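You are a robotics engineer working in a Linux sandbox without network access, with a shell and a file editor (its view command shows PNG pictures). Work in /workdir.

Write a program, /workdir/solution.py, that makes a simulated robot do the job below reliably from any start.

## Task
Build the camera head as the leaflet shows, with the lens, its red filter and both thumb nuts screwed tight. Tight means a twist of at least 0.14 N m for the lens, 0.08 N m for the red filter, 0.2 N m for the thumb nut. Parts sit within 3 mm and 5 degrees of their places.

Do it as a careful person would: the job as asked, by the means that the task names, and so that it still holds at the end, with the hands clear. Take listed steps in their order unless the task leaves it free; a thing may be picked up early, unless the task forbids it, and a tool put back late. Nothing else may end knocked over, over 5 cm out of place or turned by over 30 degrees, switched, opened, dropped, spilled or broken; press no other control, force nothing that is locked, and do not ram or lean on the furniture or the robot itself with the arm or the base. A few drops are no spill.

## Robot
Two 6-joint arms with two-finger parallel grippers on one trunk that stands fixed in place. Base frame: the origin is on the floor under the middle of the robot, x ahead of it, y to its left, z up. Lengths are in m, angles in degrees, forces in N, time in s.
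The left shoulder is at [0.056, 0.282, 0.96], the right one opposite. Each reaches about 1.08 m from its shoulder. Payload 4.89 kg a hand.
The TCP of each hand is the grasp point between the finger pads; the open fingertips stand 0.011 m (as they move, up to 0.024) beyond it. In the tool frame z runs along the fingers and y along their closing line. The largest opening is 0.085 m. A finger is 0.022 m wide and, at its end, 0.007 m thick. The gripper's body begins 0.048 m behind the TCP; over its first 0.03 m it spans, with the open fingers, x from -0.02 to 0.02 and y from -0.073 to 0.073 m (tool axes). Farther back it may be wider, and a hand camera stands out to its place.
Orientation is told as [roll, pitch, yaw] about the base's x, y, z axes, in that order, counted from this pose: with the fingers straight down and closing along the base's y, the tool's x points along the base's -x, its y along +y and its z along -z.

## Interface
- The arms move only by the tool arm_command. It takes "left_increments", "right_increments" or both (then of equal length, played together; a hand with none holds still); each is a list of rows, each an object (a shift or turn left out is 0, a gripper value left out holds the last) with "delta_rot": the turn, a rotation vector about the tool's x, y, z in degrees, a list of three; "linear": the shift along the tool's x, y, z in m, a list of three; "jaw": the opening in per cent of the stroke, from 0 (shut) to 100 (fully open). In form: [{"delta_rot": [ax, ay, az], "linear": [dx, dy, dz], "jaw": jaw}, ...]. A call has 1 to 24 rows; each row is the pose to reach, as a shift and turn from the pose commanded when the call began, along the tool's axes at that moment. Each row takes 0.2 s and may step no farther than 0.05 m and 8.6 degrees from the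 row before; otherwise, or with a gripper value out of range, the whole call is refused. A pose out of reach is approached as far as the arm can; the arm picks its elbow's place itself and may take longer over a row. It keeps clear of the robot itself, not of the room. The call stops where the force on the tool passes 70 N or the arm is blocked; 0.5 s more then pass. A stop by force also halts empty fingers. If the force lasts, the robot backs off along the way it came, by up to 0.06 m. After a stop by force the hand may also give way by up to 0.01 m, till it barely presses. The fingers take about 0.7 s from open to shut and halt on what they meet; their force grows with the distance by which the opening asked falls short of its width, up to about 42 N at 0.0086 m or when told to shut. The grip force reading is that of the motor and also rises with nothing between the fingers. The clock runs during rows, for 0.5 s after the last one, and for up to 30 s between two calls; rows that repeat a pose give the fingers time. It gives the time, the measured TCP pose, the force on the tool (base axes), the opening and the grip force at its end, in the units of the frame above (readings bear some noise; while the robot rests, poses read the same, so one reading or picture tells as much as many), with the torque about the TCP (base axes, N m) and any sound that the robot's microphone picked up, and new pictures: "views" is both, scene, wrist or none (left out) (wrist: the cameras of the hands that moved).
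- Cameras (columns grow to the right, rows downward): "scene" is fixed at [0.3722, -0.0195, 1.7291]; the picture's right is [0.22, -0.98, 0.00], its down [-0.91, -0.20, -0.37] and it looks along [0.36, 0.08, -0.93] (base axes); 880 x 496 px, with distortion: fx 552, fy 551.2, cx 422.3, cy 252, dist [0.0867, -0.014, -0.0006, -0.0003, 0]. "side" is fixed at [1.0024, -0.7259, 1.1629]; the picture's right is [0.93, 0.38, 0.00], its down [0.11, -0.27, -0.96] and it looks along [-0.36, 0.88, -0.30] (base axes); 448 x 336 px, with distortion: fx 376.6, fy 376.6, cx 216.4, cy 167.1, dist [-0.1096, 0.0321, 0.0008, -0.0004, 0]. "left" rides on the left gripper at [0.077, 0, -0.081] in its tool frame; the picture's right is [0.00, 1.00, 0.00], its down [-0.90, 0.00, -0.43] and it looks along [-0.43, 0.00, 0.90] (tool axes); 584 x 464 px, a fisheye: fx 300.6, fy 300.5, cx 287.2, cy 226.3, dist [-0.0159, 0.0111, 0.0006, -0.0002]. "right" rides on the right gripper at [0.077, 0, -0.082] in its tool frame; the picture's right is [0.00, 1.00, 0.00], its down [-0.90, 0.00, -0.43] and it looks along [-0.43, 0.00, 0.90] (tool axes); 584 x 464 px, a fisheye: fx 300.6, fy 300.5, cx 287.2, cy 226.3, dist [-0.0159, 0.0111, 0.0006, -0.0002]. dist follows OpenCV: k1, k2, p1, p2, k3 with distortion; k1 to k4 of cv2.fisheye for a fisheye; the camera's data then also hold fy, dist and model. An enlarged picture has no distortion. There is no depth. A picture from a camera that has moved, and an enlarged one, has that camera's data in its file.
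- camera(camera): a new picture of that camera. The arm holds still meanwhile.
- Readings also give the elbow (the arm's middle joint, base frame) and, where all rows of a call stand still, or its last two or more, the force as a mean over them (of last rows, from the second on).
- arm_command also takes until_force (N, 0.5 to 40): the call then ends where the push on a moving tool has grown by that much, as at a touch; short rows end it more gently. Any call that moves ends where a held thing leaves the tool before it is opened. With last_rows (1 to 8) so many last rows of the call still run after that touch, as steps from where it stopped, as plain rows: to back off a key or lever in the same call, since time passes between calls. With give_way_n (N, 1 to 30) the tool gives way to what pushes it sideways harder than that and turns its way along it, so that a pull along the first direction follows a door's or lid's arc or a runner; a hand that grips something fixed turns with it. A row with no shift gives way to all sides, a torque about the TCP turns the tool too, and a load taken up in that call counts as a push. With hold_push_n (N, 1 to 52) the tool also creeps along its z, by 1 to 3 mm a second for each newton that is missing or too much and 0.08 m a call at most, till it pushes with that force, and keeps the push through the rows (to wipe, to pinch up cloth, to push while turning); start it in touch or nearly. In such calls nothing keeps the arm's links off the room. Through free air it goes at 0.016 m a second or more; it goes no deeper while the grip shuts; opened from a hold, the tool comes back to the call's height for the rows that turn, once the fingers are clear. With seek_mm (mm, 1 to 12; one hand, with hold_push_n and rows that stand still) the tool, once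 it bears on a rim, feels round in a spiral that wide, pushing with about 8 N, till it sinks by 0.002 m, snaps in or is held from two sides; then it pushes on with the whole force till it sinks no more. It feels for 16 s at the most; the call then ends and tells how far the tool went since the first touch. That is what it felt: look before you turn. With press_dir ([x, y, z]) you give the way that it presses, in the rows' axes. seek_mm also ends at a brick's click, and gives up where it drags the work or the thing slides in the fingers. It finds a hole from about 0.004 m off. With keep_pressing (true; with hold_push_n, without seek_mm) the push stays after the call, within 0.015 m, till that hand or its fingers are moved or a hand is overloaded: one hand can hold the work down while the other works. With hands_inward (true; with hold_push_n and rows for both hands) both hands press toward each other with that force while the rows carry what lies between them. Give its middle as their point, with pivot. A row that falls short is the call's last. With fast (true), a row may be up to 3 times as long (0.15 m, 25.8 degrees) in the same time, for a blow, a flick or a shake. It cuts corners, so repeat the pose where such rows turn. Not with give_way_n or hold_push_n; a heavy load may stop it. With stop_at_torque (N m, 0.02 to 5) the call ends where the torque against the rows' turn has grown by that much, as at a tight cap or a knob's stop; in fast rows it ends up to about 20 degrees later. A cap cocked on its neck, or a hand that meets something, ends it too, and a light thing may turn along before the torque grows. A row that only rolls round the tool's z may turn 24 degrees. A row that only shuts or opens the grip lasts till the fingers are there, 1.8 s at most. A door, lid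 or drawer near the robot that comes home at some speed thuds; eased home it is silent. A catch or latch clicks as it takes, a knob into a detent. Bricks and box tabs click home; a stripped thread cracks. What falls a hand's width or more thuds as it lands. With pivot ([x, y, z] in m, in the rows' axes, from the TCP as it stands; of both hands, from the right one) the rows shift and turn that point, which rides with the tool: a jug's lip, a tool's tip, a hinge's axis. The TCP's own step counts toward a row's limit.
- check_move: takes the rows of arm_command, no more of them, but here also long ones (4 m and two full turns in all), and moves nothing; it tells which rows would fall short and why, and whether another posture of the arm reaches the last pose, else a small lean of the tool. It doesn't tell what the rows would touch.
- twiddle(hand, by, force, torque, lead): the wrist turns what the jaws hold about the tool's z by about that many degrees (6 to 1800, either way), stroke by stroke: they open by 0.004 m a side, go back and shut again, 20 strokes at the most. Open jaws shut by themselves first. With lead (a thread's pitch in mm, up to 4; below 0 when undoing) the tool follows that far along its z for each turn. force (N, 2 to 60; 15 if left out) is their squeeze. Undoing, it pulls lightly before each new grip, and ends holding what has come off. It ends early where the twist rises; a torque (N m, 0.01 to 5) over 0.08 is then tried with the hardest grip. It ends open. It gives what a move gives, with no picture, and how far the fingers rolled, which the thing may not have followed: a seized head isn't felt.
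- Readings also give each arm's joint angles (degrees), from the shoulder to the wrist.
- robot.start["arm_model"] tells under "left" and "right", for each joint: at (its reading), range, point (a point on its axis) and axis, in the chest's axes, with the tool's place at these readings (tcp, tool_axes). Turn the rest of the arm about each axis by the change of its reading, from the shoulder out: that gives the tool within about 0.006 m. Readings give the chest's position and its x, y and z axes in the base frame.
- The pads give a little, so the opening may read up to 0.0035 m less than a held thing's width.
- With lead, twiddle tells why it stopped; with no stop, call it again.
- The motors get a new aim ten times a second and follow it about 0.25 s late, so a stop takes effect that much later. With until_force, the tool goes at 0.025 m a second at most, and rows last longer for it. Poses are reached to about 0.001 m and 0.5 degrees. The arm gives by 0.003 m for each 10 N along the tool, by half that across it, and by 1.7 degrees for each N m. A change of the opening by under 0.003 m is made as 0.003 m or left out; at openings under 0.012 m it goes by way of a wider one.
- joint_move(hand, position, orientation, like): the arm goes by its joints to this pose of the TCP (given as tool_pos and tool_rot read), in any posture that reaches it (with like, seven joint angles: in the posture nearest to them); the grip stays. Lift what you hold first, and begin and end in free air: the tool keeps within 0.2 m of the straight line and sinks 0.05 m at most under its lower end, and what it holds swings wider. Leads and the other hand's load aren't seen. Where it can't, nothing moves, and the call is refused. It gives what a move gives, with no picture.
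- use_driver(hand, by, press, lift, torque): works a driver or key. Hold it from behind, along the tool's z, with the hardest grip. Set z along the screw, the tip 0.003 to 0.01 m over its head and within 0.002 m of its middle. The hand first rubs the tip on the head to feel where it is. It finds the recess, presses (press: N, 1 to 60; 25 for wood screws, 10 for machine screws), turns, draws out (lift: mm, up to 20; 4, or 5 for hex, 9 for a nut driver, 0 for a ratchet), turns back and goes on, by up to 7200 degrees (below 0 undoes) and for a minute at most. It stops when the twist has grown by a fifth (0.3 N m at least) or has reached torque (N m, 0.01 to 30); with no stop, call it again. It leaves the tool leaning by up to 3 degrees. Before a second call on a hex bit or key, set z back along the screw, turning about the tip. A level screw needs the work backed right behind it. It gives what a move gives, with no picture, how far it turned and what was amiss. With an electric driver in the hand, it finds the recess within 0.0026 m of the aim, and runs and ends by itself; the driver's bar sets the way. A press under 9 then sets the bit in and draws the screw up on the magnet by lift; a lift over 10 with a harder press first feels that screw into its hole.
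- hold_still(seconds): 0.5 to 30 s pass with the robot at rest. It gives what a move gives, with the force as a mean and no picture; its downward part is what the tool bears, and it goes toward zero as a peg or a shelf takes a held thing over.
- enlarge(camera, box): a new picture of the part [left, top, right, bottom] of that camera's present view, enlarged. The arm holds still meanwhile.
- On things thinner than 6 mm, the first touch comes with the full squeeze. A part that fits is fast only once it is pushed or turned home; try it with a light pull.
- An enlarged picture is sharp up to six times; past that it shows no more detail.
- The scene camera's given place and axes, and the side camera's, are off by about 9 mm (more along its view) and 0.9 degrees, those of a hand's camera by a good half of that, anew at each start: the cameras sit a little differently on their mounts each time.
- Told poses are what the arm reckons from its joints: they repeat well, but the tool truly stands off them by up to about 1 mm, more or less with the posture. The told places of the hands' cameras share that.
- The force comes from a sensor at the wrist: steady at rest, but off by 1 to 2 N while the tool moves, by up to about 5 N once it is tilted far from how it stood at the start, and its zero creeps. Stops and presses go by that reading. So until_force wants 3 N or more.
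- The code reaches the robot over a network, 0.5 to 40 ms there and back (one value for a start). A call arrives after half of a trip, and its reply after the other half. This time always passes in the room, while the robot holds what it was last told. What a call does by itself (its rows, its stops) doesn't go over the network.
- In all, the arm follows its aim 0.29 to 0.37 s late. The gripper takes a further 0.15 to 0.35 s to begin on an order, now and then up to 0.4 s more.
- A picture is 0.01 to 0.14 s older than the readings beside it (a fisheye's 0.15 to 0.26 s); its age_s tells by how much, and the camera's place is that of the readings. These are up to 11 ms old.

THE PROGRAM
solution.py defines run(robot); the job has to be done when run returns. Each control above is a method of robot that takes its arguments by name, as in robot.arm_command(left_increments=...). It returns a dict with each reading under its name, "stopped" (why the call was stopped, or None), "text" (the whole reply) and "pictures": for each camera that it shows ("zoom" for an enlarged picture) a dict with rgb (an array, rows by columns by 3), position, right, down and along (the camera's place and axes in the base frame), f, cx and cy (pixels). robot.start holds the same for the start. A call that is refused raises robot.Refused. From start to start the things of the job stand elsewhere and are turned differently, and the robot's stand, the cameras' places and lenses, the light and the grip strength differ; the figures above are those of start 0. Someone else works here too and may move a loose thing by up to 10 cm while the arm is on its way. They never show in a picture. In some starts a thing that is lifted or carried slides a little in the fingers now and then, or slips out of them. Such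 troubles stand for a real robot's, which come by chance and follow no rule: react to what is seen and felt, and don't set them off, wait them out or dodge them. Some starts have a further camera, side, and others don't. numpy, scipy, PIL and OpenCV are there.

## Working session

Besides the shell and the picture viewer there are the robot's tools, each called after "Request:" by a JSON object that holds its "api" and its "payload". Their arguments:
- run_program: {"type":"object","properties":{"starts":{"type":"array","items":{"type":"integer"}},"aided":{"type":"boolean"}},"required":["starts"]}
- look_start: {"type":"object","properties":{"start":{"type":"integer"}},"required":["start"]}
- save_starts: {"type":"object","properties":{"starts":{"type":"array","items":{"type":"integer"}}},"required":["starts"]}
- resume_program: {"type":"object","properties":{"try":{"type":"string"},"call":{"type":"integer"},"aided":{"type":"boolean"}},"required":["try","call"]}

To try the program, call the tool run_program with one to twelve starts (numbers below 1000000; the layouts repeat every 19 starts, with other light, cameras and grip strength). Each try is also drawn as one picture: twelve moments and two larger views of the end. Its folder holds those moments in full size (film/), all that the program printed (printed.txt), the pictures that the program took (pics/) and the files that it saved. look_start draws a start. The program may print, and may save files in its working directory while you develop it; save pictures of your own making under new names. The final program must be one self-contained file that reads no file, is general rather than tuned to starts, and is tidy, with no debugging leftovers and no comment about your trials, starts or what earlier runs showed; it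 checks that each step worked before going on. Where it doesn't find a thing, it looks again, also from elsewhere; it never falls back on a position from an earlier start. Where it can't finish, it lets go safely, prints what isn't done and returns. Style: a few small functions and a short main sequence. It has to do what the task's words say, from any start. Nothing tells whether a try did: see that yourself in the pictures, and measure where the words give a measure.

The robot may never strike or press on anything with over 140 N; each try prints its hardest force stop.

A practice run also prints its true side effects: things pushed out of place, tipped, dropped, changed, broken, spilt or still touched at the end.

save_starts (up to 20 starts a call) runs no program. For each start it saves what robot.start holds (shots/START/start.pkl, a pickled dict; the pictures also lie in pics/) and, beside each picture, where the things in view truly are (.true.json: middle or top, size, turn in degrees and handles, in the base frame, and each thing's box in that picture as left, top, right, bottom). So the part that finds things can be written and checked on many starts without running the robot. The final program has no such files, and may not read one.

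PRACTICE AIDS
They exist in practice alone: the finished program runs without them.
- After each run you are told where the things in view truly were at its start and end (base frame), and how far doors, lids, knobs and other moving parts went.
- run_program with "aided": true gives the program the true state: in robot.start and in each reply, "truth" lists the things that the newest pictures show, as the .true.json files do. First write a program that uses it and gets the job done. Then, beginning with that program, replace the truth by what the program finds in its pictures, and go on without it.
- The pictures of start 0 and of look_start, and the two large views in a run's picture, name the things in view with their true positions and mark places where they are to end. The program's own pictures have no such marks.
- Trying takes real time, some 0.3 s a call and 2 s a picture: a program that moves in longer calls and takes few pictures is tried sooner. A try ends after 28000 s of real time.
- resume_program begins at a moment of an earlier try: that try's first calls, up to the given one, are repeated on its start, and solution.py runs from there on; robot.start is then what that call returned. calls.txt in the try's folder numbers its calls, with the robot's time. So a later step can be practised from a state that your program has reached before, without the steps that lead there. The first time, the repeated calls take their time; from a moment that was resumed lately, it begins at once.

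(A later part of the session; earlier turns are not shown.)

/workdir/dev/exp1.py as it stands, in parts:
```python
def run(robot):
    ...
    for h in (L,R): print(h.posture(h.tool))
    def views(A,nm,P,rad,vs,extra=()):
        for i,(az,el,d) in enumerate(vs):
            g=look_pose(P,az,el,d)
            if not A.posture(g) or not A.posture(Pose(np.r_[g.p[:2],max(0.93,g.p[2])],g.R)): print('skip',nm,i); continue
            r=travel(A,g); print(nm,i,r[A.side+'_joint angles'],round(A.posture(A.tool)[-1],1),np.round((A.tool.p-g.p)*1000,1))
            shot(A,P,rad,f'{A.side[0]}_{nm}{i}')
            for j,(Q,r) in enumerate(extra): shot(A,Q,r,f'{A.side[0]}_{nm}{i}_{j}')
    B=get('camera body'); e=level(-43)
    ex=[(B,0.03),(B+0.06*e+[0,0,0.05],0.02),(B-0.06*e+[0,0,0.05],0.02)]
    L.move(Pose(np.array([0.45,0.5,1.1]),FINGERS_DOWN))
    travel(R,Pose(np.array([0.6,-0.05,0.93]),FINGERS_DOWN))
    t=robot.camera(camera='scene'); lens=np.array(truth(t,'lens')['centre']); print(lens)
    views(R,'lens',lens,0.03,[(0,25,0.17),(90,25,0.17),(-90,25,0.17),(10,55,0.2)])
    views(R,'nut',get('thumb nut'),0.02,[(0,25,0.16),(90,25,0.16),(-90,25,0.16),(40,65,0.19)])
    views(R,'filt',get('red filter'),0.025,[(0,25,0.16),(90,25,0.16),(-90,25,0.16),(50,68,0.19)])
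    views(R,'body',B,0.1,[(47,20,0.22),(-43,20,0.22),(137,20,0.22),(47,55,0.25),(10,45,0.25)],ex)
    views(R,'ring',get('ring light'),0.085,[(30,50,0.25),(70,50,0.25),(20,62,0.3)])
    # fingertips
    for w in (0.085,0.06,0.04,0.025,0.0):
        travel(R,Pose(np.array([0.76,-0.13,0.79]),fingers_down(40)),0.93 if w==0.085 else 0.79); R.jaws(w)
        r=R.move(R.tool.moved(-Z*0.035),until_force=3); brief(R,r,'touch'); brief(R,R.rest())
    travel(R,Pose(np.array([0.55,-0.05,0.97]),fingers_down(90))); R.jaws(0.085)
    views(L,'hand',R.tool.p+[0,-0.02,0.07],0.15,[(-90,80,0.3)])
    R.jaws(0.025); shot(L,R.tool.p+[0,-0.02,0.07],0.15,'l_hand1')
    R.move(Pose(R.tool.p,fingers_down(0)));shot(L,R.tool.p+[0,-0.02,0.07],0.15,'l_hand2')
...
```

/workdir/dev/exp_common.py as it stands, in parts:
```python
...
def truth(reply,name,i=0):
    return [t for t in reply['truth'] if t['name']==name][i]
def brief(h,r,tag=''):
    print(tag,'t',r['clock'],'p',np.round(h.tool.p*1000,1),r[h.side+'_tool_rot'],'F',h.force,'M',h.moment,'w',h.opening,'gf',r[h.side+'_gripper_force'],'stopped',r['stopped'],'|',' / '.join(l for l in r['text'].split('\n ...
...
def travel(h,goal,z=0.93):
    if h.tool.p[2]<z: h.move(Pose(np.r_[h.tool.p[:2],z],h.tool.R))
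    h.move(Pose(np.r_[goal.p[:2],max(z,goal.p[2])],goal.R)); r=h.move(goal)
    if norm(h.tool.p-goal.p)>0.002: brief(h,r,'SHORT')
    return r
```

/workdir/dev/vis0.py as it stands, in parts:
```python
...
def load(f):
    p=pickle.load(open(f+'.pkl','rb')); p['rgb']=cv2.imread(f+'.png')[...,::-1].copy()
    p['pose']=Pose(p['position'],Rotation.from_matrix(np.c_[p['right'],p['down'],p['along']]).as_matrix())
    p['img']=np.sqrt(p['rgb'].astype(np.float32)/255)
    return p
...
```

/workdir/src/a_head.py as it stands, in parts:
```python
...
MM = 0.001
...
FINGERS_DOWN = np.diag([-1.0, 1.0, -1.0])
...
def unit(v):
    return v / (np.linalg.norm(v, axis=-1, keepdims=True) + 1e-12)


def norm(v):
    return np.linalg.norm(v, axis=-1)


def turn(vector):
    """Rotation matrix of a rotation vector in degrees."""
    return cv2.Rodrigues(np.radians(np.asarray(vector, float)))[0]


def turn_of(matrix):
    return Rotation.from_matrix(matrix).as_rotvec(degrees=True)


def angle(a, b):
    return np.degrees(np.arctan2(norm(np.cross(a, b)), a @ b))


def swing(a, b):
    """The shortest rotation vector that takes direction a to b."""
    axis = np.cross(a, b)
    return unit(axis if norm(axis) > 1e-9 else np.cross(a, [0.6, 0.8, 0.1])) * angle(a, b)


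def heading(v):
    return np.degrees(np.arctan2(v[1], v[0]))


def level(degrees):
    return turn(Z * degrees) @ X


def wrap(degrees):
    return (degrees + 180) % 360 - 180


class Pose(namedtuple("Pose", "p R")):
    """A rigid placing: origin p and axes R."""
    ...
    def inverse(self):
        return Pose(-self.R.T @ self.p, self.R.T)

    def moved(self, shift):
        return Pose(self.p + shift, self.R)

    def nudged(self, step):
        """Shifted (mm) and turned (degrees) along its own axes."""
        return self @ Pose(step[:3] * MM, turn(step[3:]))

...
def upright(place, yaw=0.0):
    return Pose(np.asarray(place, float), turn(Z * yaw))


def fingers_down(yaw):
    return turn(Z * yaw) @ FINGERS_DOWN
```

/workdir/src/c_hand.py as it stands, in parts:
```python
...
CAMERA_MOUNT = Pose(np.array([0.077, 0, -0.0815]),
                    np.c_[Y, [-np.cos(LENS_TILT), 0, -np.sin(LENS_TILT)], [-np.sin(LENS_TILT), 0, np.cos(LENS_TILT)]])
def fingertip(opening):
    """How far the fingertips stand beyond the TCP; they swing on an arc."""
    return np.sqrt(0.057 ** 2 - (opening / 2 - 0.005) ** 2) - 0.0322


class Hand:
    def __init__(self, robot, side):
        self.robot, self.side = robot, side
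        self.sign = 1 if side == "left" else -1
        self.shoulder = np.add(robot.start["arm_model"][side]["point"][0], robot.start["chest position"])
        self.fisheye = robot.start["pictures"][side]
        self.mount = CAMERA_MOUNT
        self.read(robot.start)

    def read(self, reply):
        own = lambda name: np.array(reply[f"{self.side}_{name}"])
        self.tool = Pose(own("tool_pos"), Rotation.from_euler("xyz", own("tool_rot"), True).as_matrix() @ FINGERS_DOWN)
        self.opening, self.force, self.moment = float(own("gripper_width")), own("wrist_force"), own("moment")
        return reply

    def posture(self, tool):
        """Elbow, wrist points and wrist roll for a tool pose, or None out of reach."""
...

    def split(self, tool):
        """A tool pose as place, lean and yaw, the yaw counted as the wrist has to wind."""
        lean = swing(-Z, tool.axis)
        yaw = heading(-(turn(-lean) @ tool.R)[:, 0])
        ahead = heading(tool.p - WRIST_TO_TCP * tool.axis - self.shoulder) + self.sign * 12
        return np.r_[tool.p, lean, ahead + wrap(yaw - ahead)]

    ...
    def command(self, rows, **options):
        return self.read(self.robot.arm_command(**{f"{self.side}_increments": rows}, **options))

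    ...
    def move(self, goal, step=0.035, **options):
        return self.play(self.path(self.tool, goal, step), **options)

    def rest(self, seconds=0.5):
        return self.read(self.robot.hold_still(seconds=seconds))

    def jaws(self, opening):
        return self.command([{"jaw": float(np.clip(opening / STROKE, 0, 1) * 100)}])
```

View /workdir/dev/v.png

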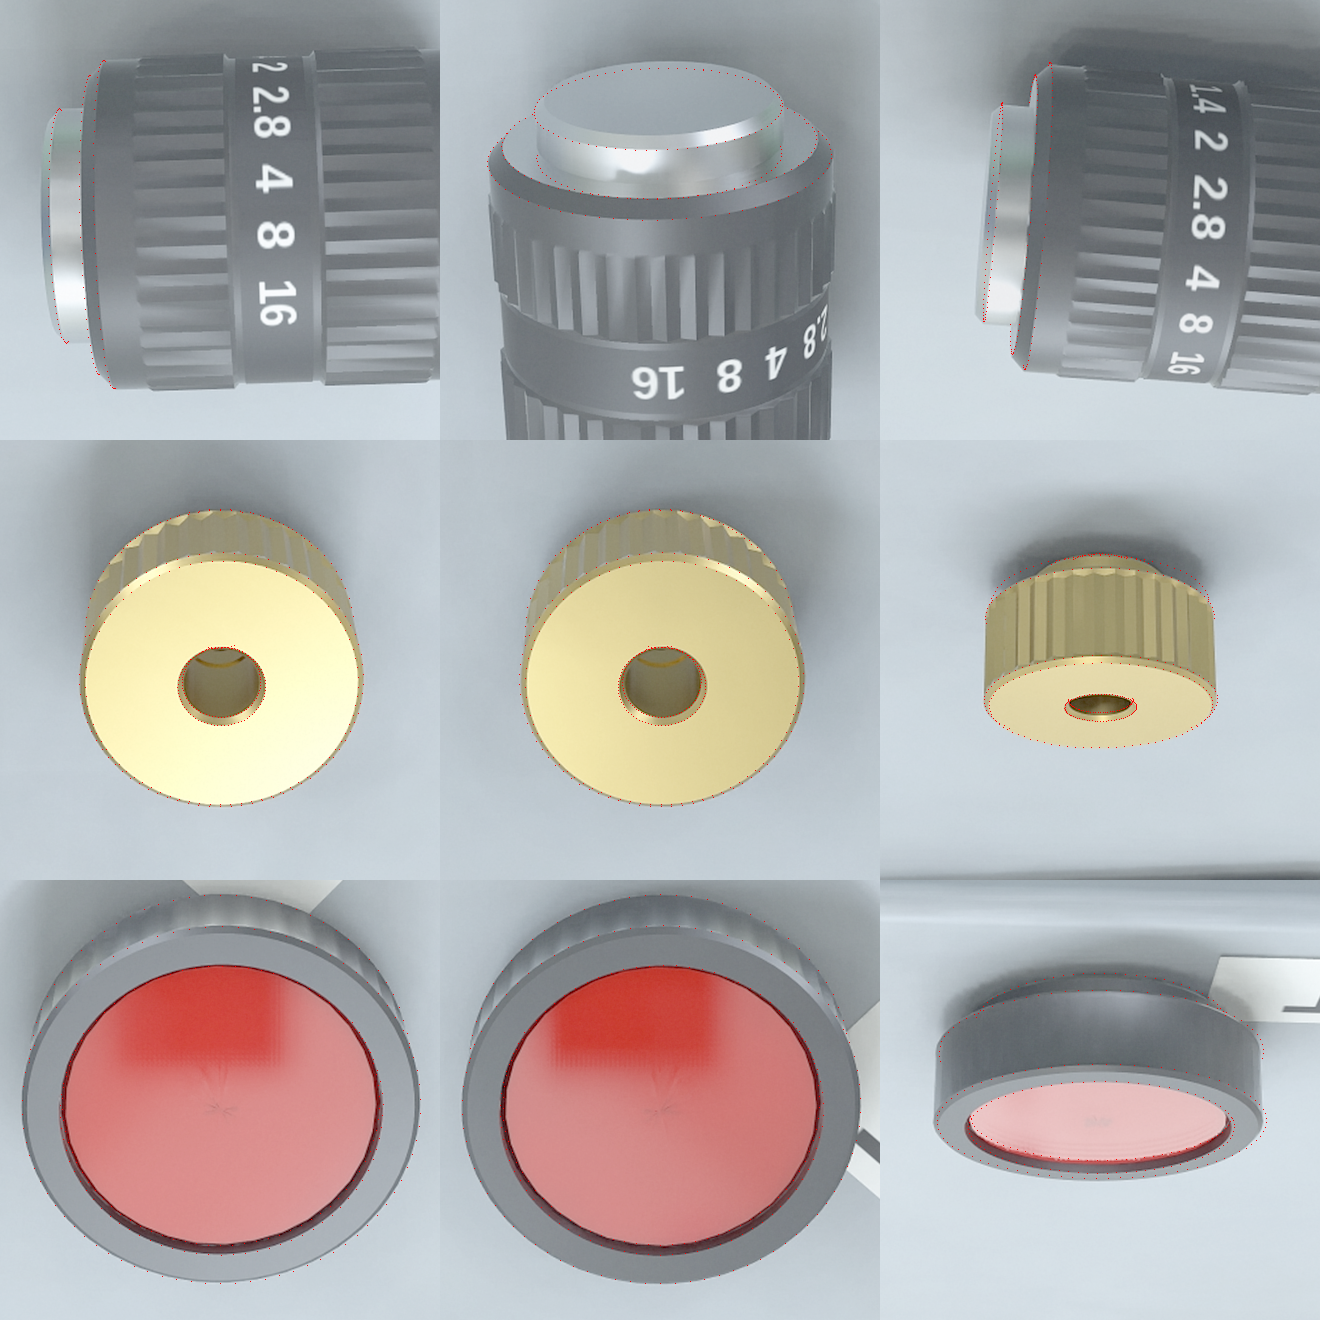

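```bash
cd /workdir; cat > src/b_shapes.py <<'EOF'

# ---------------------------------------------------------------- shapes

class Lathe:
    """A solid of revolution; its profile lists (radius, height) in mm."""
    CELL = 0.1 * MM

    def __init__(self, profile, x=0):
        self.profile, self.origin = np.array(profile) * MM, X * x * MM
        self.radius, (self.foot, self.top) = self.profile[:, 0].max(), np.sort(self.profile[:, 1])[[0, -1]]
        cells = np.round((self.profile - [0, self.foot]) / self.CELL + [0, 2]).astype(np.int32)
        section = cv2.fillPoly(np.zeros(cells.max(0)[::-1] + 3, np.uint8), [cells], 1)
        self.section = cv2.erode(section, np.ones((3, 3), np.uint8)) > 0

    def contains(self, points):
        x, y, z = np.moveaxis(points - self.origin, -1, 0)
        row = np.clip((z - self.foot) / self.CELL + 2.5, 0, self.section.shape[0] - 1)
        column = np.minimum(np.hypot(x, y) / self.CELL + 0.5, self.section.shape[1] - 1)
        return self.section[row.astype(int), column.astype(int)]

    def distance(self, points):
        x, y, z = np.moveaxis(points - self.origin, -1, 0)
        return outside(np.stack([np.hypot(x, y) - self.radius, np.maximum(self.foot - z, z - self.top)], -1))

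    def edges(self, eye, gap):
        """Points and directions of its circles and of its flanks as seen from eye."""
        for radius, z in self.profile[self.profile[:, 0] > 0]:
            a = np.linspace(0, 2 * np.pi, int(2 * np.pi * radius / gap) + 8, endpoint=False)
            yield self.origin + np.c_[radius * np.cos(a), radius * np.sin(a), z + 0 * a], np.c_[-np.sin(a), np.cos(a), 0 * a]
        eye = eye - self.origin
        for (radius, low), (upper_radius, high) in zip(self.profile, self.profile[1:]):
            if radius == upper_radius and high - low > gap and 0 < radius < norm(eye[:2]):
                for side in (1, -1):
                    rim = self.origin + radius * level(heading(eye) + side * np.degrees(np.arccos(radius / norm(eye[:2]))))
                    yield line(rim + Z * low, rim + Z * high, gap)


class Block:
    """A box between two corners, given in mm."""

    def __init__(self, low, high):
        self.middle, self.half = np.add(high, low) * MM / 2, np.subtract(high, low) * MM / 2

    def contains(self, points):
        return (abs(points - self.middle) < self.half - 0.1 * MM).all(-1)

    def distance(self, points):
        return outside(abs(points - self.middle) - self.half)

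    def edges(self, eye, gap):
        for along, signs in product(range(3), product((1, -1), repeat=2)):
            yield line(*(self.middle + self.half * np.insert(signs, along, end) for end in (-1, 1)), gap)


def outside(excess):
    return norm(np.maximum(excess, 0)) + np.minimum(excess.max(-1), 0)


def line(start, end, gap):
    count = int(norm(end - start) / gap) + 1
    return start + np.outer((np.arange(count) + 0.5) / count, end - start), np.tile(unit(end - start), (count, 1))


class Shape:
    def __init__(self, name, solids, size, grip=0):
        """size is its width and height, grip the length below its top that the pads may take (mm)."""
        self.name, self.solids = name, solids
        self.width, self.height, self.grip = size[0] * MM, size[1] * MM, grip * MM
        self.middle = Z * self.height / 2
        self.hull = np.vstack([points for solid in solids for points, _ in solid.edges(Z, self.width / 20)])
        self.reach = norm(self.hull - self.middle).max()

    def distance(self, points):
        return np.min([solid.distance(points) for solid in self.solids], 0)

    def outline(self, eye, gap):
        """The points and directions of the edges that show from eye."""
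        points, directions = map(np.vstack, zip(*(edge for solid in self.solids for edge in solid.edges(eye, gap))))
        rays = points[:, None] + unit(eye - points)[:, None] * np.geomspace(0.3 * MM, 2 * self.reach, 28)[:, None]
        hidden = np.any([solid.contains(rays).any(1) for solid in self.solids], 0)
        return points[~hidden], directions[~hidden]


STUD_OFFSET, STUD_TOP, PLATE_TOP, MOUNT_TOP = 60 * MM, 113 * MM, 8 * MM, 57.7 * MM
STUD = [(0, 8), (3, 8), (3, 111.5), (2, 113), (0, 113)]
BODY = Shape("camera body", [Block((-78, -42, 0), (78, 42, 8)), Block((-21, -21, 8), (21, 21, 48)),
                             Lathe([(13, 48), (17, 48), (17, 57.4), (13, 57.4)]), Lathe(STUD, 60), Lathe(STUD, -60)], (84, 113))
LENS = Shape("lens", [Lathe([(0, 0), (11.7, 0), (12.5, 0.8), (12.5, 4.5), (16, 4.5), (17.5, 6), (17.5, 44), (17, 44.5),
                             (15.3, 44.5), (15.3, 40.5), (0, 40.5)])], (35, 44.5), 16)
FILTER = Shape("red filter", [Lathe([(0, 0), (15, 0), (15, 3.5), (18, 3.5), (18, 11.5), (17.5, 12), (14.4, 12),
                                     (14.4, 10.6), (0, 10.6)])], (36, 12), 8)
SPACER = Shape("spacer", [Lathe([(3.5, 0), (7, 0), (7, 85.7), (3.5, 85.7)])], (14, 86), 22)
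RING = Shape("ring light", [Lathe([(22, 0), (39, 0), (39, 17.2), (37.5, 17.7), (22.2, 17.7)]),
                            Block((37, -11, 12), (72, 11, 18)), Block((-72, -11, 12), (-37, 11, 18))], (78, 18), 14)
NUT = Shape("thumb nut", [Lathe([(3.3, 0), (7.5, 0), (7.5, 4), (12.5, 4.3), (12.5, 14.5), (12, 15), (3.9, 15),
                                 (3.3, 14.4)])], (25, 15), 10.5)

EOF
cat > src/b_vision.py <<'EOF'

# ---------------------------------------------------------------- seeing

class View:
    """An undistorted picture. Its camera sits at mount on carrier, the tool or the room."""

    def __init__(self, picture, carrier, mount):
        self.carrier, self.mount = carrier, mount
        self.f, self.centre = picture["f"], np.array([picture["cx"], picture["cy"]])
        self.image = np.sqrt(picture["rgb"].astype(np.float32) / 255)

    @property
    def camera(self):
        return self.carrier @ self.mount

    def pixels(self, points):
        seen = self.camera.inverse()(points)
        return seen[..., :2] / seen[..., 2:] * self.f + self.centre

    def place(self, pixel, height):
        """The point at that height which shows at pixel."""
        ray = self.camera.R @ np.r_[(pixel - self.centre) / self.f, 1]
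        return self.camera.p + ray * (height - self.camera.p[2]) / ray[2]

    def scale(self, point):
        """Pixels per metre at point."""
        return self.f / self.camera.inverse()(point)[2]

    def shows(self, pixels):
        return ((pixels > 3) & (pixels < np.array(self.image.shape[1::-1]) - 4)).all(-1)

    def outline(self, shape, pose, gap):
        """Edge points of the shape with their pixels and their normals in the picture."""
        points, directions = shape.outline(pose.inverse()(self.camera.p), gap)
        pixels = self.pixels(pose(points))
        along = unit(self.pixels(pose(points + directions * 0.1 * MM)) - pixels)
        return points, pixels, along[:, ::-1] * [1, -1]

    def nearest_edges(self, pixels, normals, reach):
        """Offset along each normal to the likeliest edge within reach (pixels), and its weight."""
        blur = max(0.9, reach / 7)
        offsets = np.arange(-reach - 2 * blur, reach + 2 * blur, blur / 2)
        image = cv2.GaussianBlur(self.image, (0, 0), blur)
        grids = [(pixels[:, None] + offsets[:, None] * normals[:, None] + side * blur * normals[:, None, ::-1] * [1, -1])
                 .astype(np.float32) for side in (-2, 0, 2)]
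        profile = np.mean([cv2.remap(image, grid, None, cv2.INTER_CUBIC, borderMode=cv2.BORDER_REPLICATE) for grid in grids], 0)
        slope, offsets = norm(profile[:, 2:] - profile[:, :-2]), offsets[2:-2]
        before, at, after = slope[:, :-2], slope[:, 1:-1], slope[:, 2:]
        merit = ((at > before) & (at >= after)) * at / (at + 0.04) * np.exp(-1.4 * (offsets / reach) ** 2)
        best = np.arange(len(pixels)), merit.argmax(1)
        finer = np.clip((before - after)[best] / ((before - 2 * at + after)[best] - 1e-9) / 2, -1, 1)
        weight = (merit[best] > 0) * self.shows(pixels) * at[best] ** 2 / (at[best] ** 2 + 0.015 ** 2)
        return offsets[best[1]] + finer * blur / 2, weight


def edge_terms(view, shape, pose, reach):
    """How far the edges lie off (mm), their weights, and how pose and camera mount move them."""
    points, pixels, normals = view.outline(shape, pose, shape.width / 30)
    offsets, weights = view.nearest_edges(pixels, normals, max(2.5, reach * MM * view.scale(pose(shape.middle))))
    seen = view.camera.inverse()(pose(points))
    pull = np.c_[normals, -(normals * seen[:, :2]).sum(1) / seen[:, 2]]
    own = pull @ view.camera.R.T @ pose.R
    per_degree = np.radians(1) / MM
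    slopes = np.c_[own, np.cross(points, own) * per_degree, -pull, -np.cross(seen, pull) * per_degree]
    return offsets * seen[:, 2] / view.f / MM, weights, slopes


def fit(shape, pose, views, leeway, reaches=(2, 2, 1.2, 0.8, 0.5, 0.35, 0.35), mount_leeway=(0,) * 6):
    """Draws the shape onto the edges in the views; leeway is the doubt in each of the six freedoms (mm, degrees)."""
    stiffness = 1 / (np.r_[leeway, mount_leeway] + 1e-4) ** 2
    total = np.zeros(12)
    for reach in reaches:
        offsets, weights, slopes = map(np.concatenate, zip(*(edge_terms(view, shape, pose, reach) for view in views)))
        step = np.zeros(12)
        for spread in reach * np.array([0.7, 0.5, 0.35, 0.25, 0.25]):
            weighted = slopes.T * weights / (spread ** 2 + (offsets - slopes @ step) ** 2) / 10
            step = np.linalg.solve(weighted @ slopes + np.diag(stiffness), weighted @ offsets - stiffness * total)
        total += step
        pose = pose.nudged(step[:6])
        for view in views if any(mount_leeway) else ():
            view.mount = view.mount.nudged(step[6:])
    return pose


def agreement(shape, pose, views, within=0.35):
    """The share of the shape's edges that the views show within so many mm."""
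    offsets, weights, _ = map(np.concatenate, zip(*(edge_terms(view, shape, pose, 2 * within) for view in views)))
    return np.mean(weights * np.exp(-(offsets / within) ** 2))


def edge_field(image):
    """Edge directions as doubled angles, so that dark on light and light on dark count alike."""
    image = cv2.GaussianBlur(image, (0, 0), 0.7)
    gx, gy = cv2.Sobel(image, -1, 1, 0) / 8, cv2.Sobel(image, -1, 0, 1) / 8
    field = np.dstack([(gx * gx - gy * gy).sum(2), 2 * (gx * gy).sum(2)])
    return cv2.GaussianBlur(field / (norm(field)[..., None] + 0.02 ** 2), (0, 0), 0.7)


def search(shape, guesses, view, radius, grain):
    """Slides each guessed pose sideways by up to radius; gives (score, pose) at its best place, best first."""
    centre = guesses[0](shape.middle)
    shrink = 1 / (view.scale(centre) * grain)
    slack, half = int(radius / grain) + 1, int(1.25 * shape.reach / grain) + 3
    size = 2 * (slack + half) + 1
    smooth = cv2.GaussianBlur(view.image, (0, 0), max(0.3, 0.4 / shrink))
    to_window = np.c_[np.eye(2) * shrink, slack + half - view.pixels(centre) * shrink]
    field = edge_field(cv2.warpAffine(smooth, to_window, (size, size), borderMode=cv2.BORDER_REPLICATE))
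    field *= cv2.warpAffine(np.ones(smooth.shape[:2], np.float32), to_window, (size, size))[..., None]
    found = []
    for guess in guesses:
        middle = guess(shape.middle)
        _, pixels, normals = view.outline(shape, guess, 2 * grain)
        cells = np.clip(np.round((pixels - view.pixels(middle)) * shrink).astype(int) + half, 0, 2 * half)
        template = np.zeros((2 * half + 1, 2 * half + 1, 2), np.float32)
        template[cells[:, 1], cells[:, 0]] = np.c_[normals[:, 0] ** 2 - normals[:, 1] ** 2, 2 * normals.prod(1)]
        _, score, _, at = cv2.minMaxLoc(cv2.matchTemplate(field, template, cv2.TM_CCORR))
        place = view.place(view.pixels(centre) + (np.array(at) - slack) / shrink, middle[2])
        found.append((score / norm(template).sum(), guess.moved(place - middle)))
    return sorted(found, key=lambda entry: -entry[0])

EOF
cat > dev/off.py <<'EOF'
import sys,pickle,glob,time,json,os
for f in ['a_head','b_shapes','b_vision','c_hand']: exec(compile(open(f'/workdir/src/{f}.py').read(),f,'exec'))
np.set_printoptions(suppress=True,linewidth=200,precision=2)
def loadv(f,mount=None):
    p=pickle.load(open(f+'.pkl','rb')); p['rgb']=cv2.imread(f+'.png')[...,::-1].copy()
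    R=Rotation.from_matrix(np.c_[p['right'],p['down'],p['along']]).as_matrix()
    return View(p,Pose(p['tool_p'],R@CAMERA_MOUNT.R.T),mount or CAMERA_MOUNT)
def draw(v,shape,pose,size=440,crop=None,color=(0,0,255)):
    im=(v.image[...,::-1]*255).astype(np.uint8).copy(); _,uv,_=v.outline(shape,pose,shape.width/25)
    if crop:
        c=v.pixels(pose(shape.middle)); h=shape.reach*crop*v.scale(pose(shape.middle)); sc=size/2/h
        M=np.c_[np.eye(2)*sc,size/2-c*sc]
    else: M=np.c_[np.eye(2)*size/max(im.shape[:2]),[0,0]]
    im=cv2.warpAffine(im,M,(size,size),flags=cv2.INTER_CUBIC)
    for q in uv@M[:,:2].T+M[:,2]: cv2.circle(im,tuple(q.round().astype(int)),0,color,-1)
    return im
def sheet(ims,cols,f='/workdir/dev/v.png'):
    ims=ims+[ims[0]*0]*(-len(ims)%cols); cv2.imwrite(f,np.vstack([np.hstack(ims[i:i+cols]) for i in range(0,len(ims),cols)]))
EOF
cat > dev/t1.py <<'EOF'
exec(open('/workdir/dev/off.py').read())
D='/workdir/runs/005_start0/'; CAL=pickle.load(open('/workdir/dev/cal.pkl','rb'))
ims=[]
for s in 'rl':
    vs=[loadv(D+f'{s}_body{i}') for i in range(4)]
    t=time.time(); pose=upright([0.742,0.094,0.75],-43)
    pose=fit(BODY,pose,vs,[10,10,3,.2,.2,3],(8,6,4,3,2,1.2,.8,.5,.35,.35),[6,6,6,1,1,1])
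    m=CAMERA_MOUNT.inverse()@vs[0].mount; print(s,m.p*1000,turn_of(m.R),CAL[s],pose.p*1000,turn_of(pose.R),agreement(BODY,pose,vs),time.time()-t)
    if s=='r': ims+=[draw(v,BODY,pose,584) for v in vs[::3]]
vs=[loadv(D+f'r_ring{i}',CAMERA_MOUNT.nudged(CAL['r'])) for i in range(3)]
pose=fit(RING,upright([0.946,0.047,0.75],4),vs,[5,5,5,3,3,5]); print(pose.p*1000,turn_of(pose.R),agreement(RING,pose,vs)); ims+=[draw(v,RING,pose,584,1) for v in vs[::2]]
sheet(ims,2)
EOF
python3 dev/t1.py
```

```text
r [-3.04 -0.86 -1.79] [ 0.46 -0.19  0.23] [-3.08 -2.24 -3.21 -0.11 -0.18  0.22] [742.32  94.37 748.8 ] [ -0.12   0.12 -42.96] 0.5927522723254309 0.3847842216491699
l [-3.99  4.34  2.12] [-0.09  0.24  0.23] [-4.03  2.26  3.09 -0.63  0.29  0.18] [742.51  94.34 752.45] [ -0.03  -0.01 -42.7 ] 0.5115633560903612 0.3696103096008301
[946.1   46.72 749.81] [-0.27  0.21  3.87] 0.5933214740457998
```

View /workdir/dev/v.png

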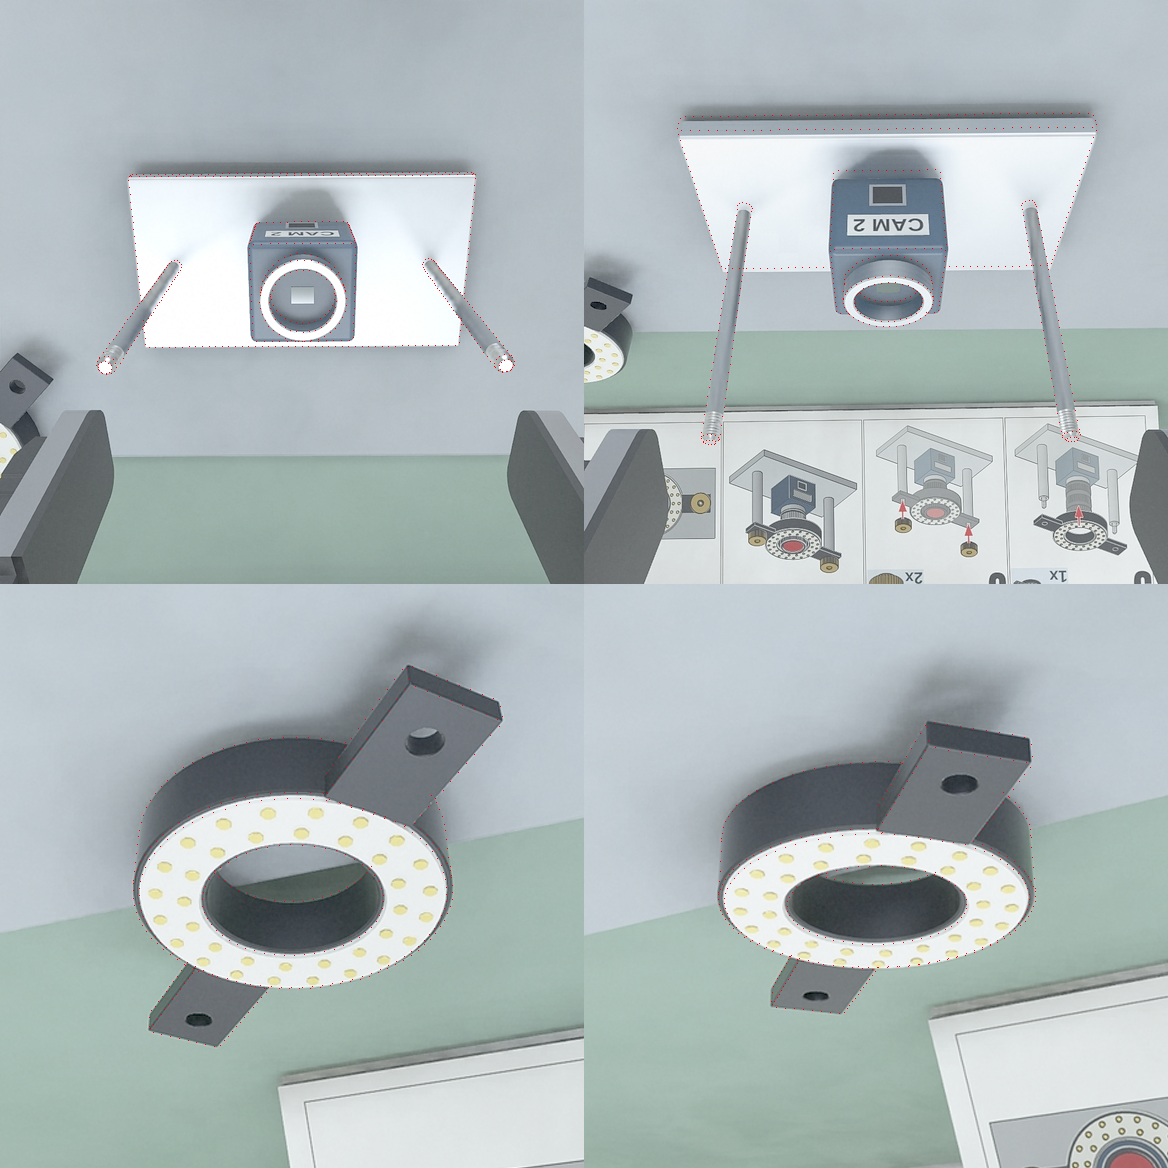

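```bash
cd /workdir; cat > dev/t2.py <<'EOF'
exec(open('/workdir/dev/off.py').read())
D='/workdir/runs/005_start0/'; CAL=pickle.load(open('/workdir/dev/cal.pkl','rb'))
def views(pat): return [loadv(f[:-4],CAMERA_MOUNT.nudged(CAL['r'])) for f in sorted(glob.glob(D+pat+'.pkl'))]
def scan(make,par,pose,vs,lee,span=2,st=0.25):
    for rnd in range(2):
        if lee: pose=fit(make(**par),pose,vs,lee)
        for k in par:
            xs=par[k]+np.arange(-span,span+.01,st); sc=[agreement(make(**{**par,k:x}),pose,vs,0.25) for x in xs]
            par[k]=round(float(xs[np.argmax(sc)]),2)
        span,st=0.5,0.1
        print(par,round(max(sc),3),pose.p*1000)
def body(px,py,pz,c,cz,sr,sz,mz):
    S=[(0,pz),(sr,pz),(sr,sz),(2,113),(0,113)]
    return Shape('b',[Block((-px,-py,0),(px,py,pz)),Block((-c,-c,pz),(c,c,cz)),Lathe([(13,cz),(17,cz),(17,mz),(13,mz)]),Lathe(S,60),Lathe(S,-60)],(84,113))
scan(body,dict(px=78,py=42,pz=7,c=21,cz=48,sr=3,sz=111,mz=57.4),upright([0.74244,0.09455,0.75002],-42.96),views('r_body?')+views('r_body?_0'),None)
def ring(tx,ty,t0,t1,hr,ro,rt,ri,zt,zo):
    return Shape('r',[Lathe([(ri,0),(ro,0),(ro,zo),(rt,zt),(ri,zt)]),Block((38,-ty,t0),(tx,ty,t1)),Block((-tx,-ty,t0),(-38,ty,t1)),Lathe([(hr,t1)],60),Lathe([(hr,t1)],-60)],(78,18))
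scan(ring,dict(tx=72,ty=11,t0=12,t1=18,hr=3.6,ro=39,rt=37.5,ri=22,zt=17.7,zo=17.2),upright([0.946,0.047,0.75],4),views('r_ring?'),[5,5,.1,1,1,5],1.5)
def lens(a,b,c,d,e,f,g,h,i):
    return Shape('l',[Lathe([(0,0),(a,0),(12.5,b),(12.5,c),(d,c),(17.5,e),(17.5,f),(g,h),(i,h),(i,40.5),(0,40.5)])],(35,44))
scan(lens,dict(a=11.7,b=.8,c=4.5,d=16,e=6,f=44,g=17,h=44.5,i=15.3),Pose(np.array([0.651,-0.047,0.7675])-level(93)*0.0225,turn(swing(Z,level(93)))),views('r_lens?'),[5,5,5,3,3,0],1)
EOF
python3 dev/t2.py
```

```text
{'px': 77.75, 'py': 42.5, 'pz': 8.5, 'c': 21.75, 'cz': 48.25, 'sr': 3.0, 'sz': 111.5, 'mz': 57.4} 0.322 [742.44  94.55 750.02]
{'px': 77.75, 'py': 42.4, 'pz': 8.8, 'c': 21.75, 'cz': 48.35, 'sr': 2.9, 'sz': 111.6, 'mz': 57.4} 0.327 [742.44  94.55 750.02]
{'tx': 72.0, 'ty': 10.75, 't0': 12.0, 't1': 18.0, 'hr': 3.6, 'ro': 38.75, 'rt': 37.5, 'ri': 21.75, 'zt': 17.7, 'zo': 17.2} 0.51 [946.07  46.62 749.94]
{'tx': 72.0, 'ty': 10.75, 't0': 12.2, 't1': 18.0, 'hr': 3.6, 'ro': 38.65, 'rt': 37.5, 'ri': 21.85, 'zt': 17.7, 'zo': 17.2} 0.537 [946.01  46.65 749.96]
{'a': 11.45, 'b': 0.8, 'c': 4.5, 'd': 16.0, 'e': 6.0, 'f': 44.25, 'g': 17.0, 'h': 44.5, 'i': 15.3} 0.641 [651.29 -69.53 767.18]
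{'a': 11.45, 'b': 0.9, 'c': 4.4, 'd': 16.0, 'e': 6.0, 'f': 44.25, 'g': 17.1, 'h': 44.6, 'i': 15.2} 0.664 [651.29 -69.57 767.11]
```

```bash
cd /workdir; python3 - <<'EOF'
import re
s=open('src/b_shapes.py').read()
i=s.index('STUD_OFFSET, STUD_TOP')
s=s[:i]+'''STUD_OFFSET, STUD_TOP, PLATE_TOP, MOUNT_TOP, BOARD_THICKNESS = 60 * MM, 113 * MM, 8 * MM, 57.7 * MM, 10 * MM
STUDS = [Lathe([(0, 8), (3, 8), (3, 111.5), (2, 113), (0, 113)], x) for x in (60, -60)]
BOARD = Shape("board", [Block((-310, -205, -10), (310, 115, 0))], (320, 0))
BODY = Shape("camera body", [Block((-78, -42, 0), (78, 42, 8)), Block((-21.7, -21.7, 8), (21.7, 21.7, 48.3)),
                             Lathe([(13, 48), (17, 48), (17, 57.4), (13, 57.4)])] + STUDS, (84, 113))
MARKS = Shape("mount and stud tips", [Lathe([(17, 57.4), (13.05, 57.4)])]
              + [Lathe([(0, 111), (2, 113), (0, 113)], x) for x in (60, -60)], (12, 113))
LENS = Shape("lens", [Lathe([(0, 0), (11.5, 0), (12.5, 0.9), (12.5, 4.5), (16, 4.5), (17.5, 6), (17.5, 44.1), (17.1, 44.5),
                             (15.2, 44.5), (15.2, 40.5), (0, 40.5)])], (35, 44.5), 18)
FILTER = Shape("red filter", [Lathe([(0, 0), (15, 0), (15, 3.5), (18, 3.5), (18, 11.5), (17.5, 12), (14.4, 12),
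                                     (14.4, 10.6), (0, 10.6)])], (36, 12), 7.5)
SPACER = Shape("spacer", [Lathe([(3.5, 0), (7, 0), (7, 85.7), (3.5, 85.7)])], (14, 86), 26)
RING = Shape("ring light", [Lathe([(21.9, 0), (38.8, 0), (38.8, 17.2), (37.5, 17.7), (21.9, 17.7)]),
                            Block((38, -10.8, 12), (72, 10.8, 18)), Block((-72, -10.8, 12), (-38, 10.8, 18)),
                            Lathe([(3.6, 18)], 60), Lathe([(3.6, 18)], -60)], (78, 18), 15)
NUT = Shape("thumb nut", [Lathe([(3.3, 0), (7.5, 0), (7.5, 4), (12.5, 4.3), (12.5, 14.5), (12, 15), (3.9, 15),
                                 (3.3, 14.4)])], (25, 15), 11)

'''
s=s.replace('int(2 * np.pi * radius / gap) + 8','int(2 * np.pi * radius / gap) + 12')
open('src/b_shapes.py','w').write(s)
s=open('src/c_hand.py').read()
s=s.replace('0.0322','0.0326')
s=s.replace('''class Hand:''','''def hand_balls(opening):
    """Balls (x, y, z, radius) in the tool's axes that cover fingers, gripper and camera."""
    tip, pad = fingertip(opening), opening / 2
    balls = [(x, side * (pad + y), tip - z, 0) for x in (-0.011, -0.004, 0.004, 0.011) for y in (0, 0.0075)
             for z in (0, 0.01, 0.02, 0.03) for side in (1, -1)]
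    for side, share in product((1, -1), (0, 0.33, 0.67, 1)):
        balls.append((0, side * np.interp(share, (0, 1), (pad + 0.014, 0.056)), np.interp(share, (0, 1), (tip - 0.045, -0.08)), 0.017))
    balls += [(0, 0, z, 0.04) for z in (-0.088, -0.12, -0.15, -0.18)]
    return np.array(balls + [(0.081, 0, -0.094, 0.025), (0.052, 0, -0.108, 0.012), (-0.045, 0, -0.088, 0.027)])


class Hand:''')
s=s.replace('''        self.mount = CAMERA_MOUNT
''','''        self.mount, self.body = CAMERA_MOUNT, None
''')
s=s.replace('''    def split(self''','''    def balls(self, tool, opening):
        """Centres and radii of balls that cover hand and forearm, or None out of reach."""
        joints = self.posture(tool)
        if joints is None:
            return None
        elbow, knee, bend, wrist, _ = joints
        arm = [wrist + 0.02 * tool.axis, wrist - 0.02 * tool.axis, bend, (bend + knee) / 2, *np.linspace(knee, elbow, 6)]
        hand = hand_balls(opening)
        return np.vstack([tool(hand[:, :3]), arm]), np.r_[hand[:, 3], [0.06] * len(arm)]

    def split(self''')
s=s.rstrip()+'''

    def settle(self, goal):
        """Goes to the goal and takes out what the arm fell short by."""
        for _ in range(4):
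            reply = self.move(goal)
            if norm(self.tool.p - goal.p) < 0.25 * MM and norm(turn_of(self.tool.R.T @ goal.R)) < 0.25:
                break
        return reply

    def feel(self, shift, force):
        """Goes slowly along shift; tells whether it touched something."""
        rows = int(norm(shift) / 0.005) + 1
        steps = [{"linear": (self.tool.R.T @ shift * (row + 1) / rows).tolist()} for row in range(rows)]
        return bool(self.command(steps, until_force=force)["stopped"])

    def look(self, point, radius):
        """An enlarged picture of what lies within radius of point."""
        seen = (self.tool @ self.mount).inverse()(point)
        focal, size = self.fisheye["f"], self.fisheye["rgb"].shape[1::-1]
        pixel = [self.fisheye["cx"], self.fisheye["cy"]] + unit(seen[:2]) * np.radians(angle(seen, Z)) * focal
        half = focal * max(np.arctan(radius / norm(seen)), 0.165)
        pixel = np.clip(pixel, half / 2, np.array(size) - half / 2)
        box = np.clip([pixel - half, pixel + half], 0, size).astype(int).ravel().tolist()
        picture = self.robot.enlarge(camera=self.side, box=box)["pictures"]["zoom"]
        return View(picture, Pose(self.tool.p, camera_pose(picture).R @ CAMERA_MOUNT.R.T), self.mount)

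'''
open('src/c_hand.py','w').write(s)
s=open('src/b_vision.py').read()
s=s.replace('''class View:''','''def camera_pose(picture):
    axes = np.c_[picture["right"], picture["down"], picture["along"]]
    return Pose(np.array(picture["position"]), Rotation.from_matrix(axes).as_matrix())


class View:''')
s=s.replace('''    points, pixels, normals = view.outline(shape, pose, shape.width / 30)
''','''    points, pixels, normals = view.outline(shape, pose, shape.width / 30)
''')
open('src/b_vision.py','w').write(s)
EOF
cat > dev/exp_common2.py <<'EOF'
def overlay(name,shape,pose,views):
    ims=[]
    for v in views:
        im=(v.image[...,::-1]*255).astype(np.uint8).copy(); _,uv,_=v.outline(shape,pose,shape.width/25)
        for q in uv: cv2.circle(im,tuple(q.round().astype(int)),0,(0,0,255),-1)
        ims.append(cv2.resize(im,(584,584)))
    cv2.imwrite(name+'.png',np.hstack(ims))
def aim(P,az,el,dist,off=15):
    R=turn(Z*az)@turn(-Y*(el-off))@FINGERS_DOWN
    ray=R@turn(-Y*off)@Z
    return Pose(np.array(P)-ray*dist-R@CAMERA_MOUNT.p,R)
def show(tag,pose): print(tag,np.round(pose.p*1000,2),'axis',np.round(np.degrees(pose.axis),2),'yaw',round(heading(pose.R[:,0]),2))
def calibrate(h,body):
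    wide,fine=[],[]
    az=heading(body.p-h.shoulder)
    for a,el in [(az-90,15),(az,15),(az+90,15),(az,45)]:
        g=aim(body(Z*0.07),a,el,0.2)
        assert h.posture(g); travel(h,g,0.9)
        wide.append(h.look(body(Z*0.06),0.1))
        fine+=[h.look(body(P),0.02) for P in (Z*MOUNT_TOP,[0.06,0,0.113],[-0.06,0,0.113])]
    body=fit(BODY,body,wide,[10,10,3,.2,.2,3],(8,6,4,3,2,1.2,.8,.5),[6,6,6,1,1,1]); show('wide',body)
    for v in fine: v.mount=wide[0].mount
    body=fit(MARKS,body,fine,[1,1,3,.3,.3,1],(1,1,.7,.5,.35,.25,.25),[2,2,3,.5,.5,.5]); show('fine',body); print(agreement(MARKS,body,fine,0.15))
    h.jaws(0.022); top=body(Z*MOUNT_TOP); yaw=heading(body.R[:,0])
    travel(h,Pose(top+Z*(fingertip(0.022)+0.01),fingers_down(yaw)),0.9)
    h.feel(-Z*0.02,3); brief(h,h.rest(),'touch'); z=h.tool.p[2]-fingertip(h.opening); print('mount top',z)
    h.move(h.tool.moved(Z*0.07))
    body=body.moved(Z*(z-top[2]))
    for v in fine: v.mount=v.mount.moved(-Z*(z-top[2]))
    body=fit(MARKS,body,fine,[1,1,0,.3,.3,1],(.5,.35,.25,.25),[2,2,3,.5,.5,.5]); show('fine2',body); print(agreement(MARKS,body,fine,0.15))
    h.mount,h.body=fine[0].mount,body
    m=CAMERA_MOUNT.inverse()@h.mount; print('mount',h.side,np.r_[m.p*1000,turn_of(m.R)].round(3).tolist(),'body',body.p.round(5).tolist(),turn_of(body.R).round(3).tolist())
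def measure(h,shape,pose,name,views=((-60,15),(60,15))):
    vs=[]; c=pose(shape.middle); az=heading(c-h.shoulder)
    for a,el in views:
        travel(h,aim(c,az+a,el,0.2),0.88); vs.append(h.look(c,shape.reach+0.01))
    pose=fit(shape,pose,vs,[5,5,5,5,5,5],(3,3,2,2,1.2,.8,.5,.35,.35)); show(name,pose); print('agree',agreement(shape,pose,vs)); overlay(name,shape,pose,vs)
    return pose
def inhand(h,shape,held,name):
    v=h.look(h.tool(held(shape.middle)),shape.reach+0.005)
    pose=fit(shape,v.carrier@held,[v],[2,2,2,3,3,2]); overlay(name,shape,pose,[v])
    new=v.carrier.inverse()@pose; show(name+' expected',held); show(name+' seen',new); print('agree',agreement(shape,pose,[v]))
    return new
def top_grip(shape,pose,yaw):
    return Pose(pose(Z*(shape.height-shape.grip))+Z*fingertip(shape.width),fingers_down(yaw))
def pick(h,shape,pose,g,name,lift=0.03):
    w=min(0.085,shape.width+0.016); h.jaws(w)
    travel(h,g.moved(-g.axis*0.04),0.88); h.settle(g.moved(-g.axis*0.04))
    print('touch on way',h.feel(g.axis*0.04,8)); brief(h,h.rest(),'down'); print('err',(h.tool.p-g.p)*1000)
    held=h.tool.inverse()@pose
    brief(h,h.jaws(0),'shut'); brief(h,h.move(h.tool.moved(Z*lift)),'lift')
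    return inhand(h,shape,held,name)
EOF
cat > dev/exp2.py <<'EOF'
def run(robot):
    L=Hand(robot,'left');R=Hand(robot,'right');h=R
    L.move(Pose(np.array([0.36,0.53,1.15]),FINGERS_DOWN))
    calibrate(R,upright([0.742,0.094,0.75],-43))
    travel(R,Pose(np.array([0.64,-0.05,0.88]),FINGERS_DOWN)); R.jaws(0.085); R.rest(2)
    t=truth(robot.camera(camera='scene'),'lens'); print(t)
    a=level(93); c=np.array(t['centre'])
    pose=measure(h,LENS,Pose(c-a*0.022,turn(swing(Z,a))),'lens0')
    a=pose.axis; c=pose(LENS.middle); s=unit(np.cross(a,Z))
    tau=30
    z=-(Z*np.cos(np.radians(tau))+a*np.sin(np.radians(tau)))
    y=s; x=np.cross(y,z)
    if x@a<0: y=-y; x=-x
    g=Pose(c+a*0.003-z*(fingertip(0.035)-0.010),np.c_[x,y,z]); print(h.posture(g))
    held=pick(h,LENS,pose,g,'lens_held',0.05)
    spot=np.array([0.72,-0.09,0.75])
    for yaw in range(0,360,10):
        g=upright(spot,yaw)@held.inverse()
        if h.posture(g) and abs(wrap(heading(g.axis)-90))<6: break
    print(g,h.posture(g)); 
    travel(h,g.moved(Z*0.01),0.83); held=inhand(h,LENS,held,'lens_held2')
    g=upright(spot,yaw)@held.inverse(); h.settle(g.moved(Z*0.006)); print(h.feel(-Z*0.012,4)); brief(h,h.rest(),'set'); show('foot',h.tool@held)
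    pose=h.tool@held
    brief(h,h.jaws(0.055),'open'); h.move(h.tool.moved(-h.tool.axis*0.05+Z*0.02))
    pose=measure(h,LENS,pose,'lens1')
    held=pick(h,LENS,pose,top_grip(LENS,pose,0),'lens_held3')
    seat=h.body@upright(Z*MOUNT_TOP)
    g=top_grip(LENS,seat,45)
    travel(h,g.moved(Z*0.006),0.935); held=inhand(h,LENS,held,'lens_held4')
    g=g.moved(seat.p-g(held.p)); h.settle(g.moved(Z*0.004)); show('foot',h.tool@held)
    print(h.feel(-Z*0.012,5)); brief(h,h.rest(),'insert'); show('foot',h.body.inverse()@h.tool@held)
    for k in range(4):
        r=h.read(robot.twiddle(hand='right',by=1800,force=15,torque=0.2,lead=0.8)); brief(h,r,'twiddle'); print({k:v for k,v in r.items() if k not in('text','truth') and not k.startswith(('left','chest'))})
        print(truth(robot.camera(camera='scene'),'lens'),truth(robot.camera(camera='scene'),'camera body'))
        if 'twist' in r['text']: break
EOF
cat > dev/mk.sh <<'EOF'
cd /workdir; cat src/a_head.py src/b_shapes.py src/b_vision.py src/c_hand.py dev/exp_common.py dev/exp_common2.py $1 > solution.py; python3 -c "import ast;ast.parse(open('solution.py').read())"; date
EOF
bash dev/mk.sh dev/exp2.py
```

```text
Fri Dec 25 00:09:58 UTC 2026
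```

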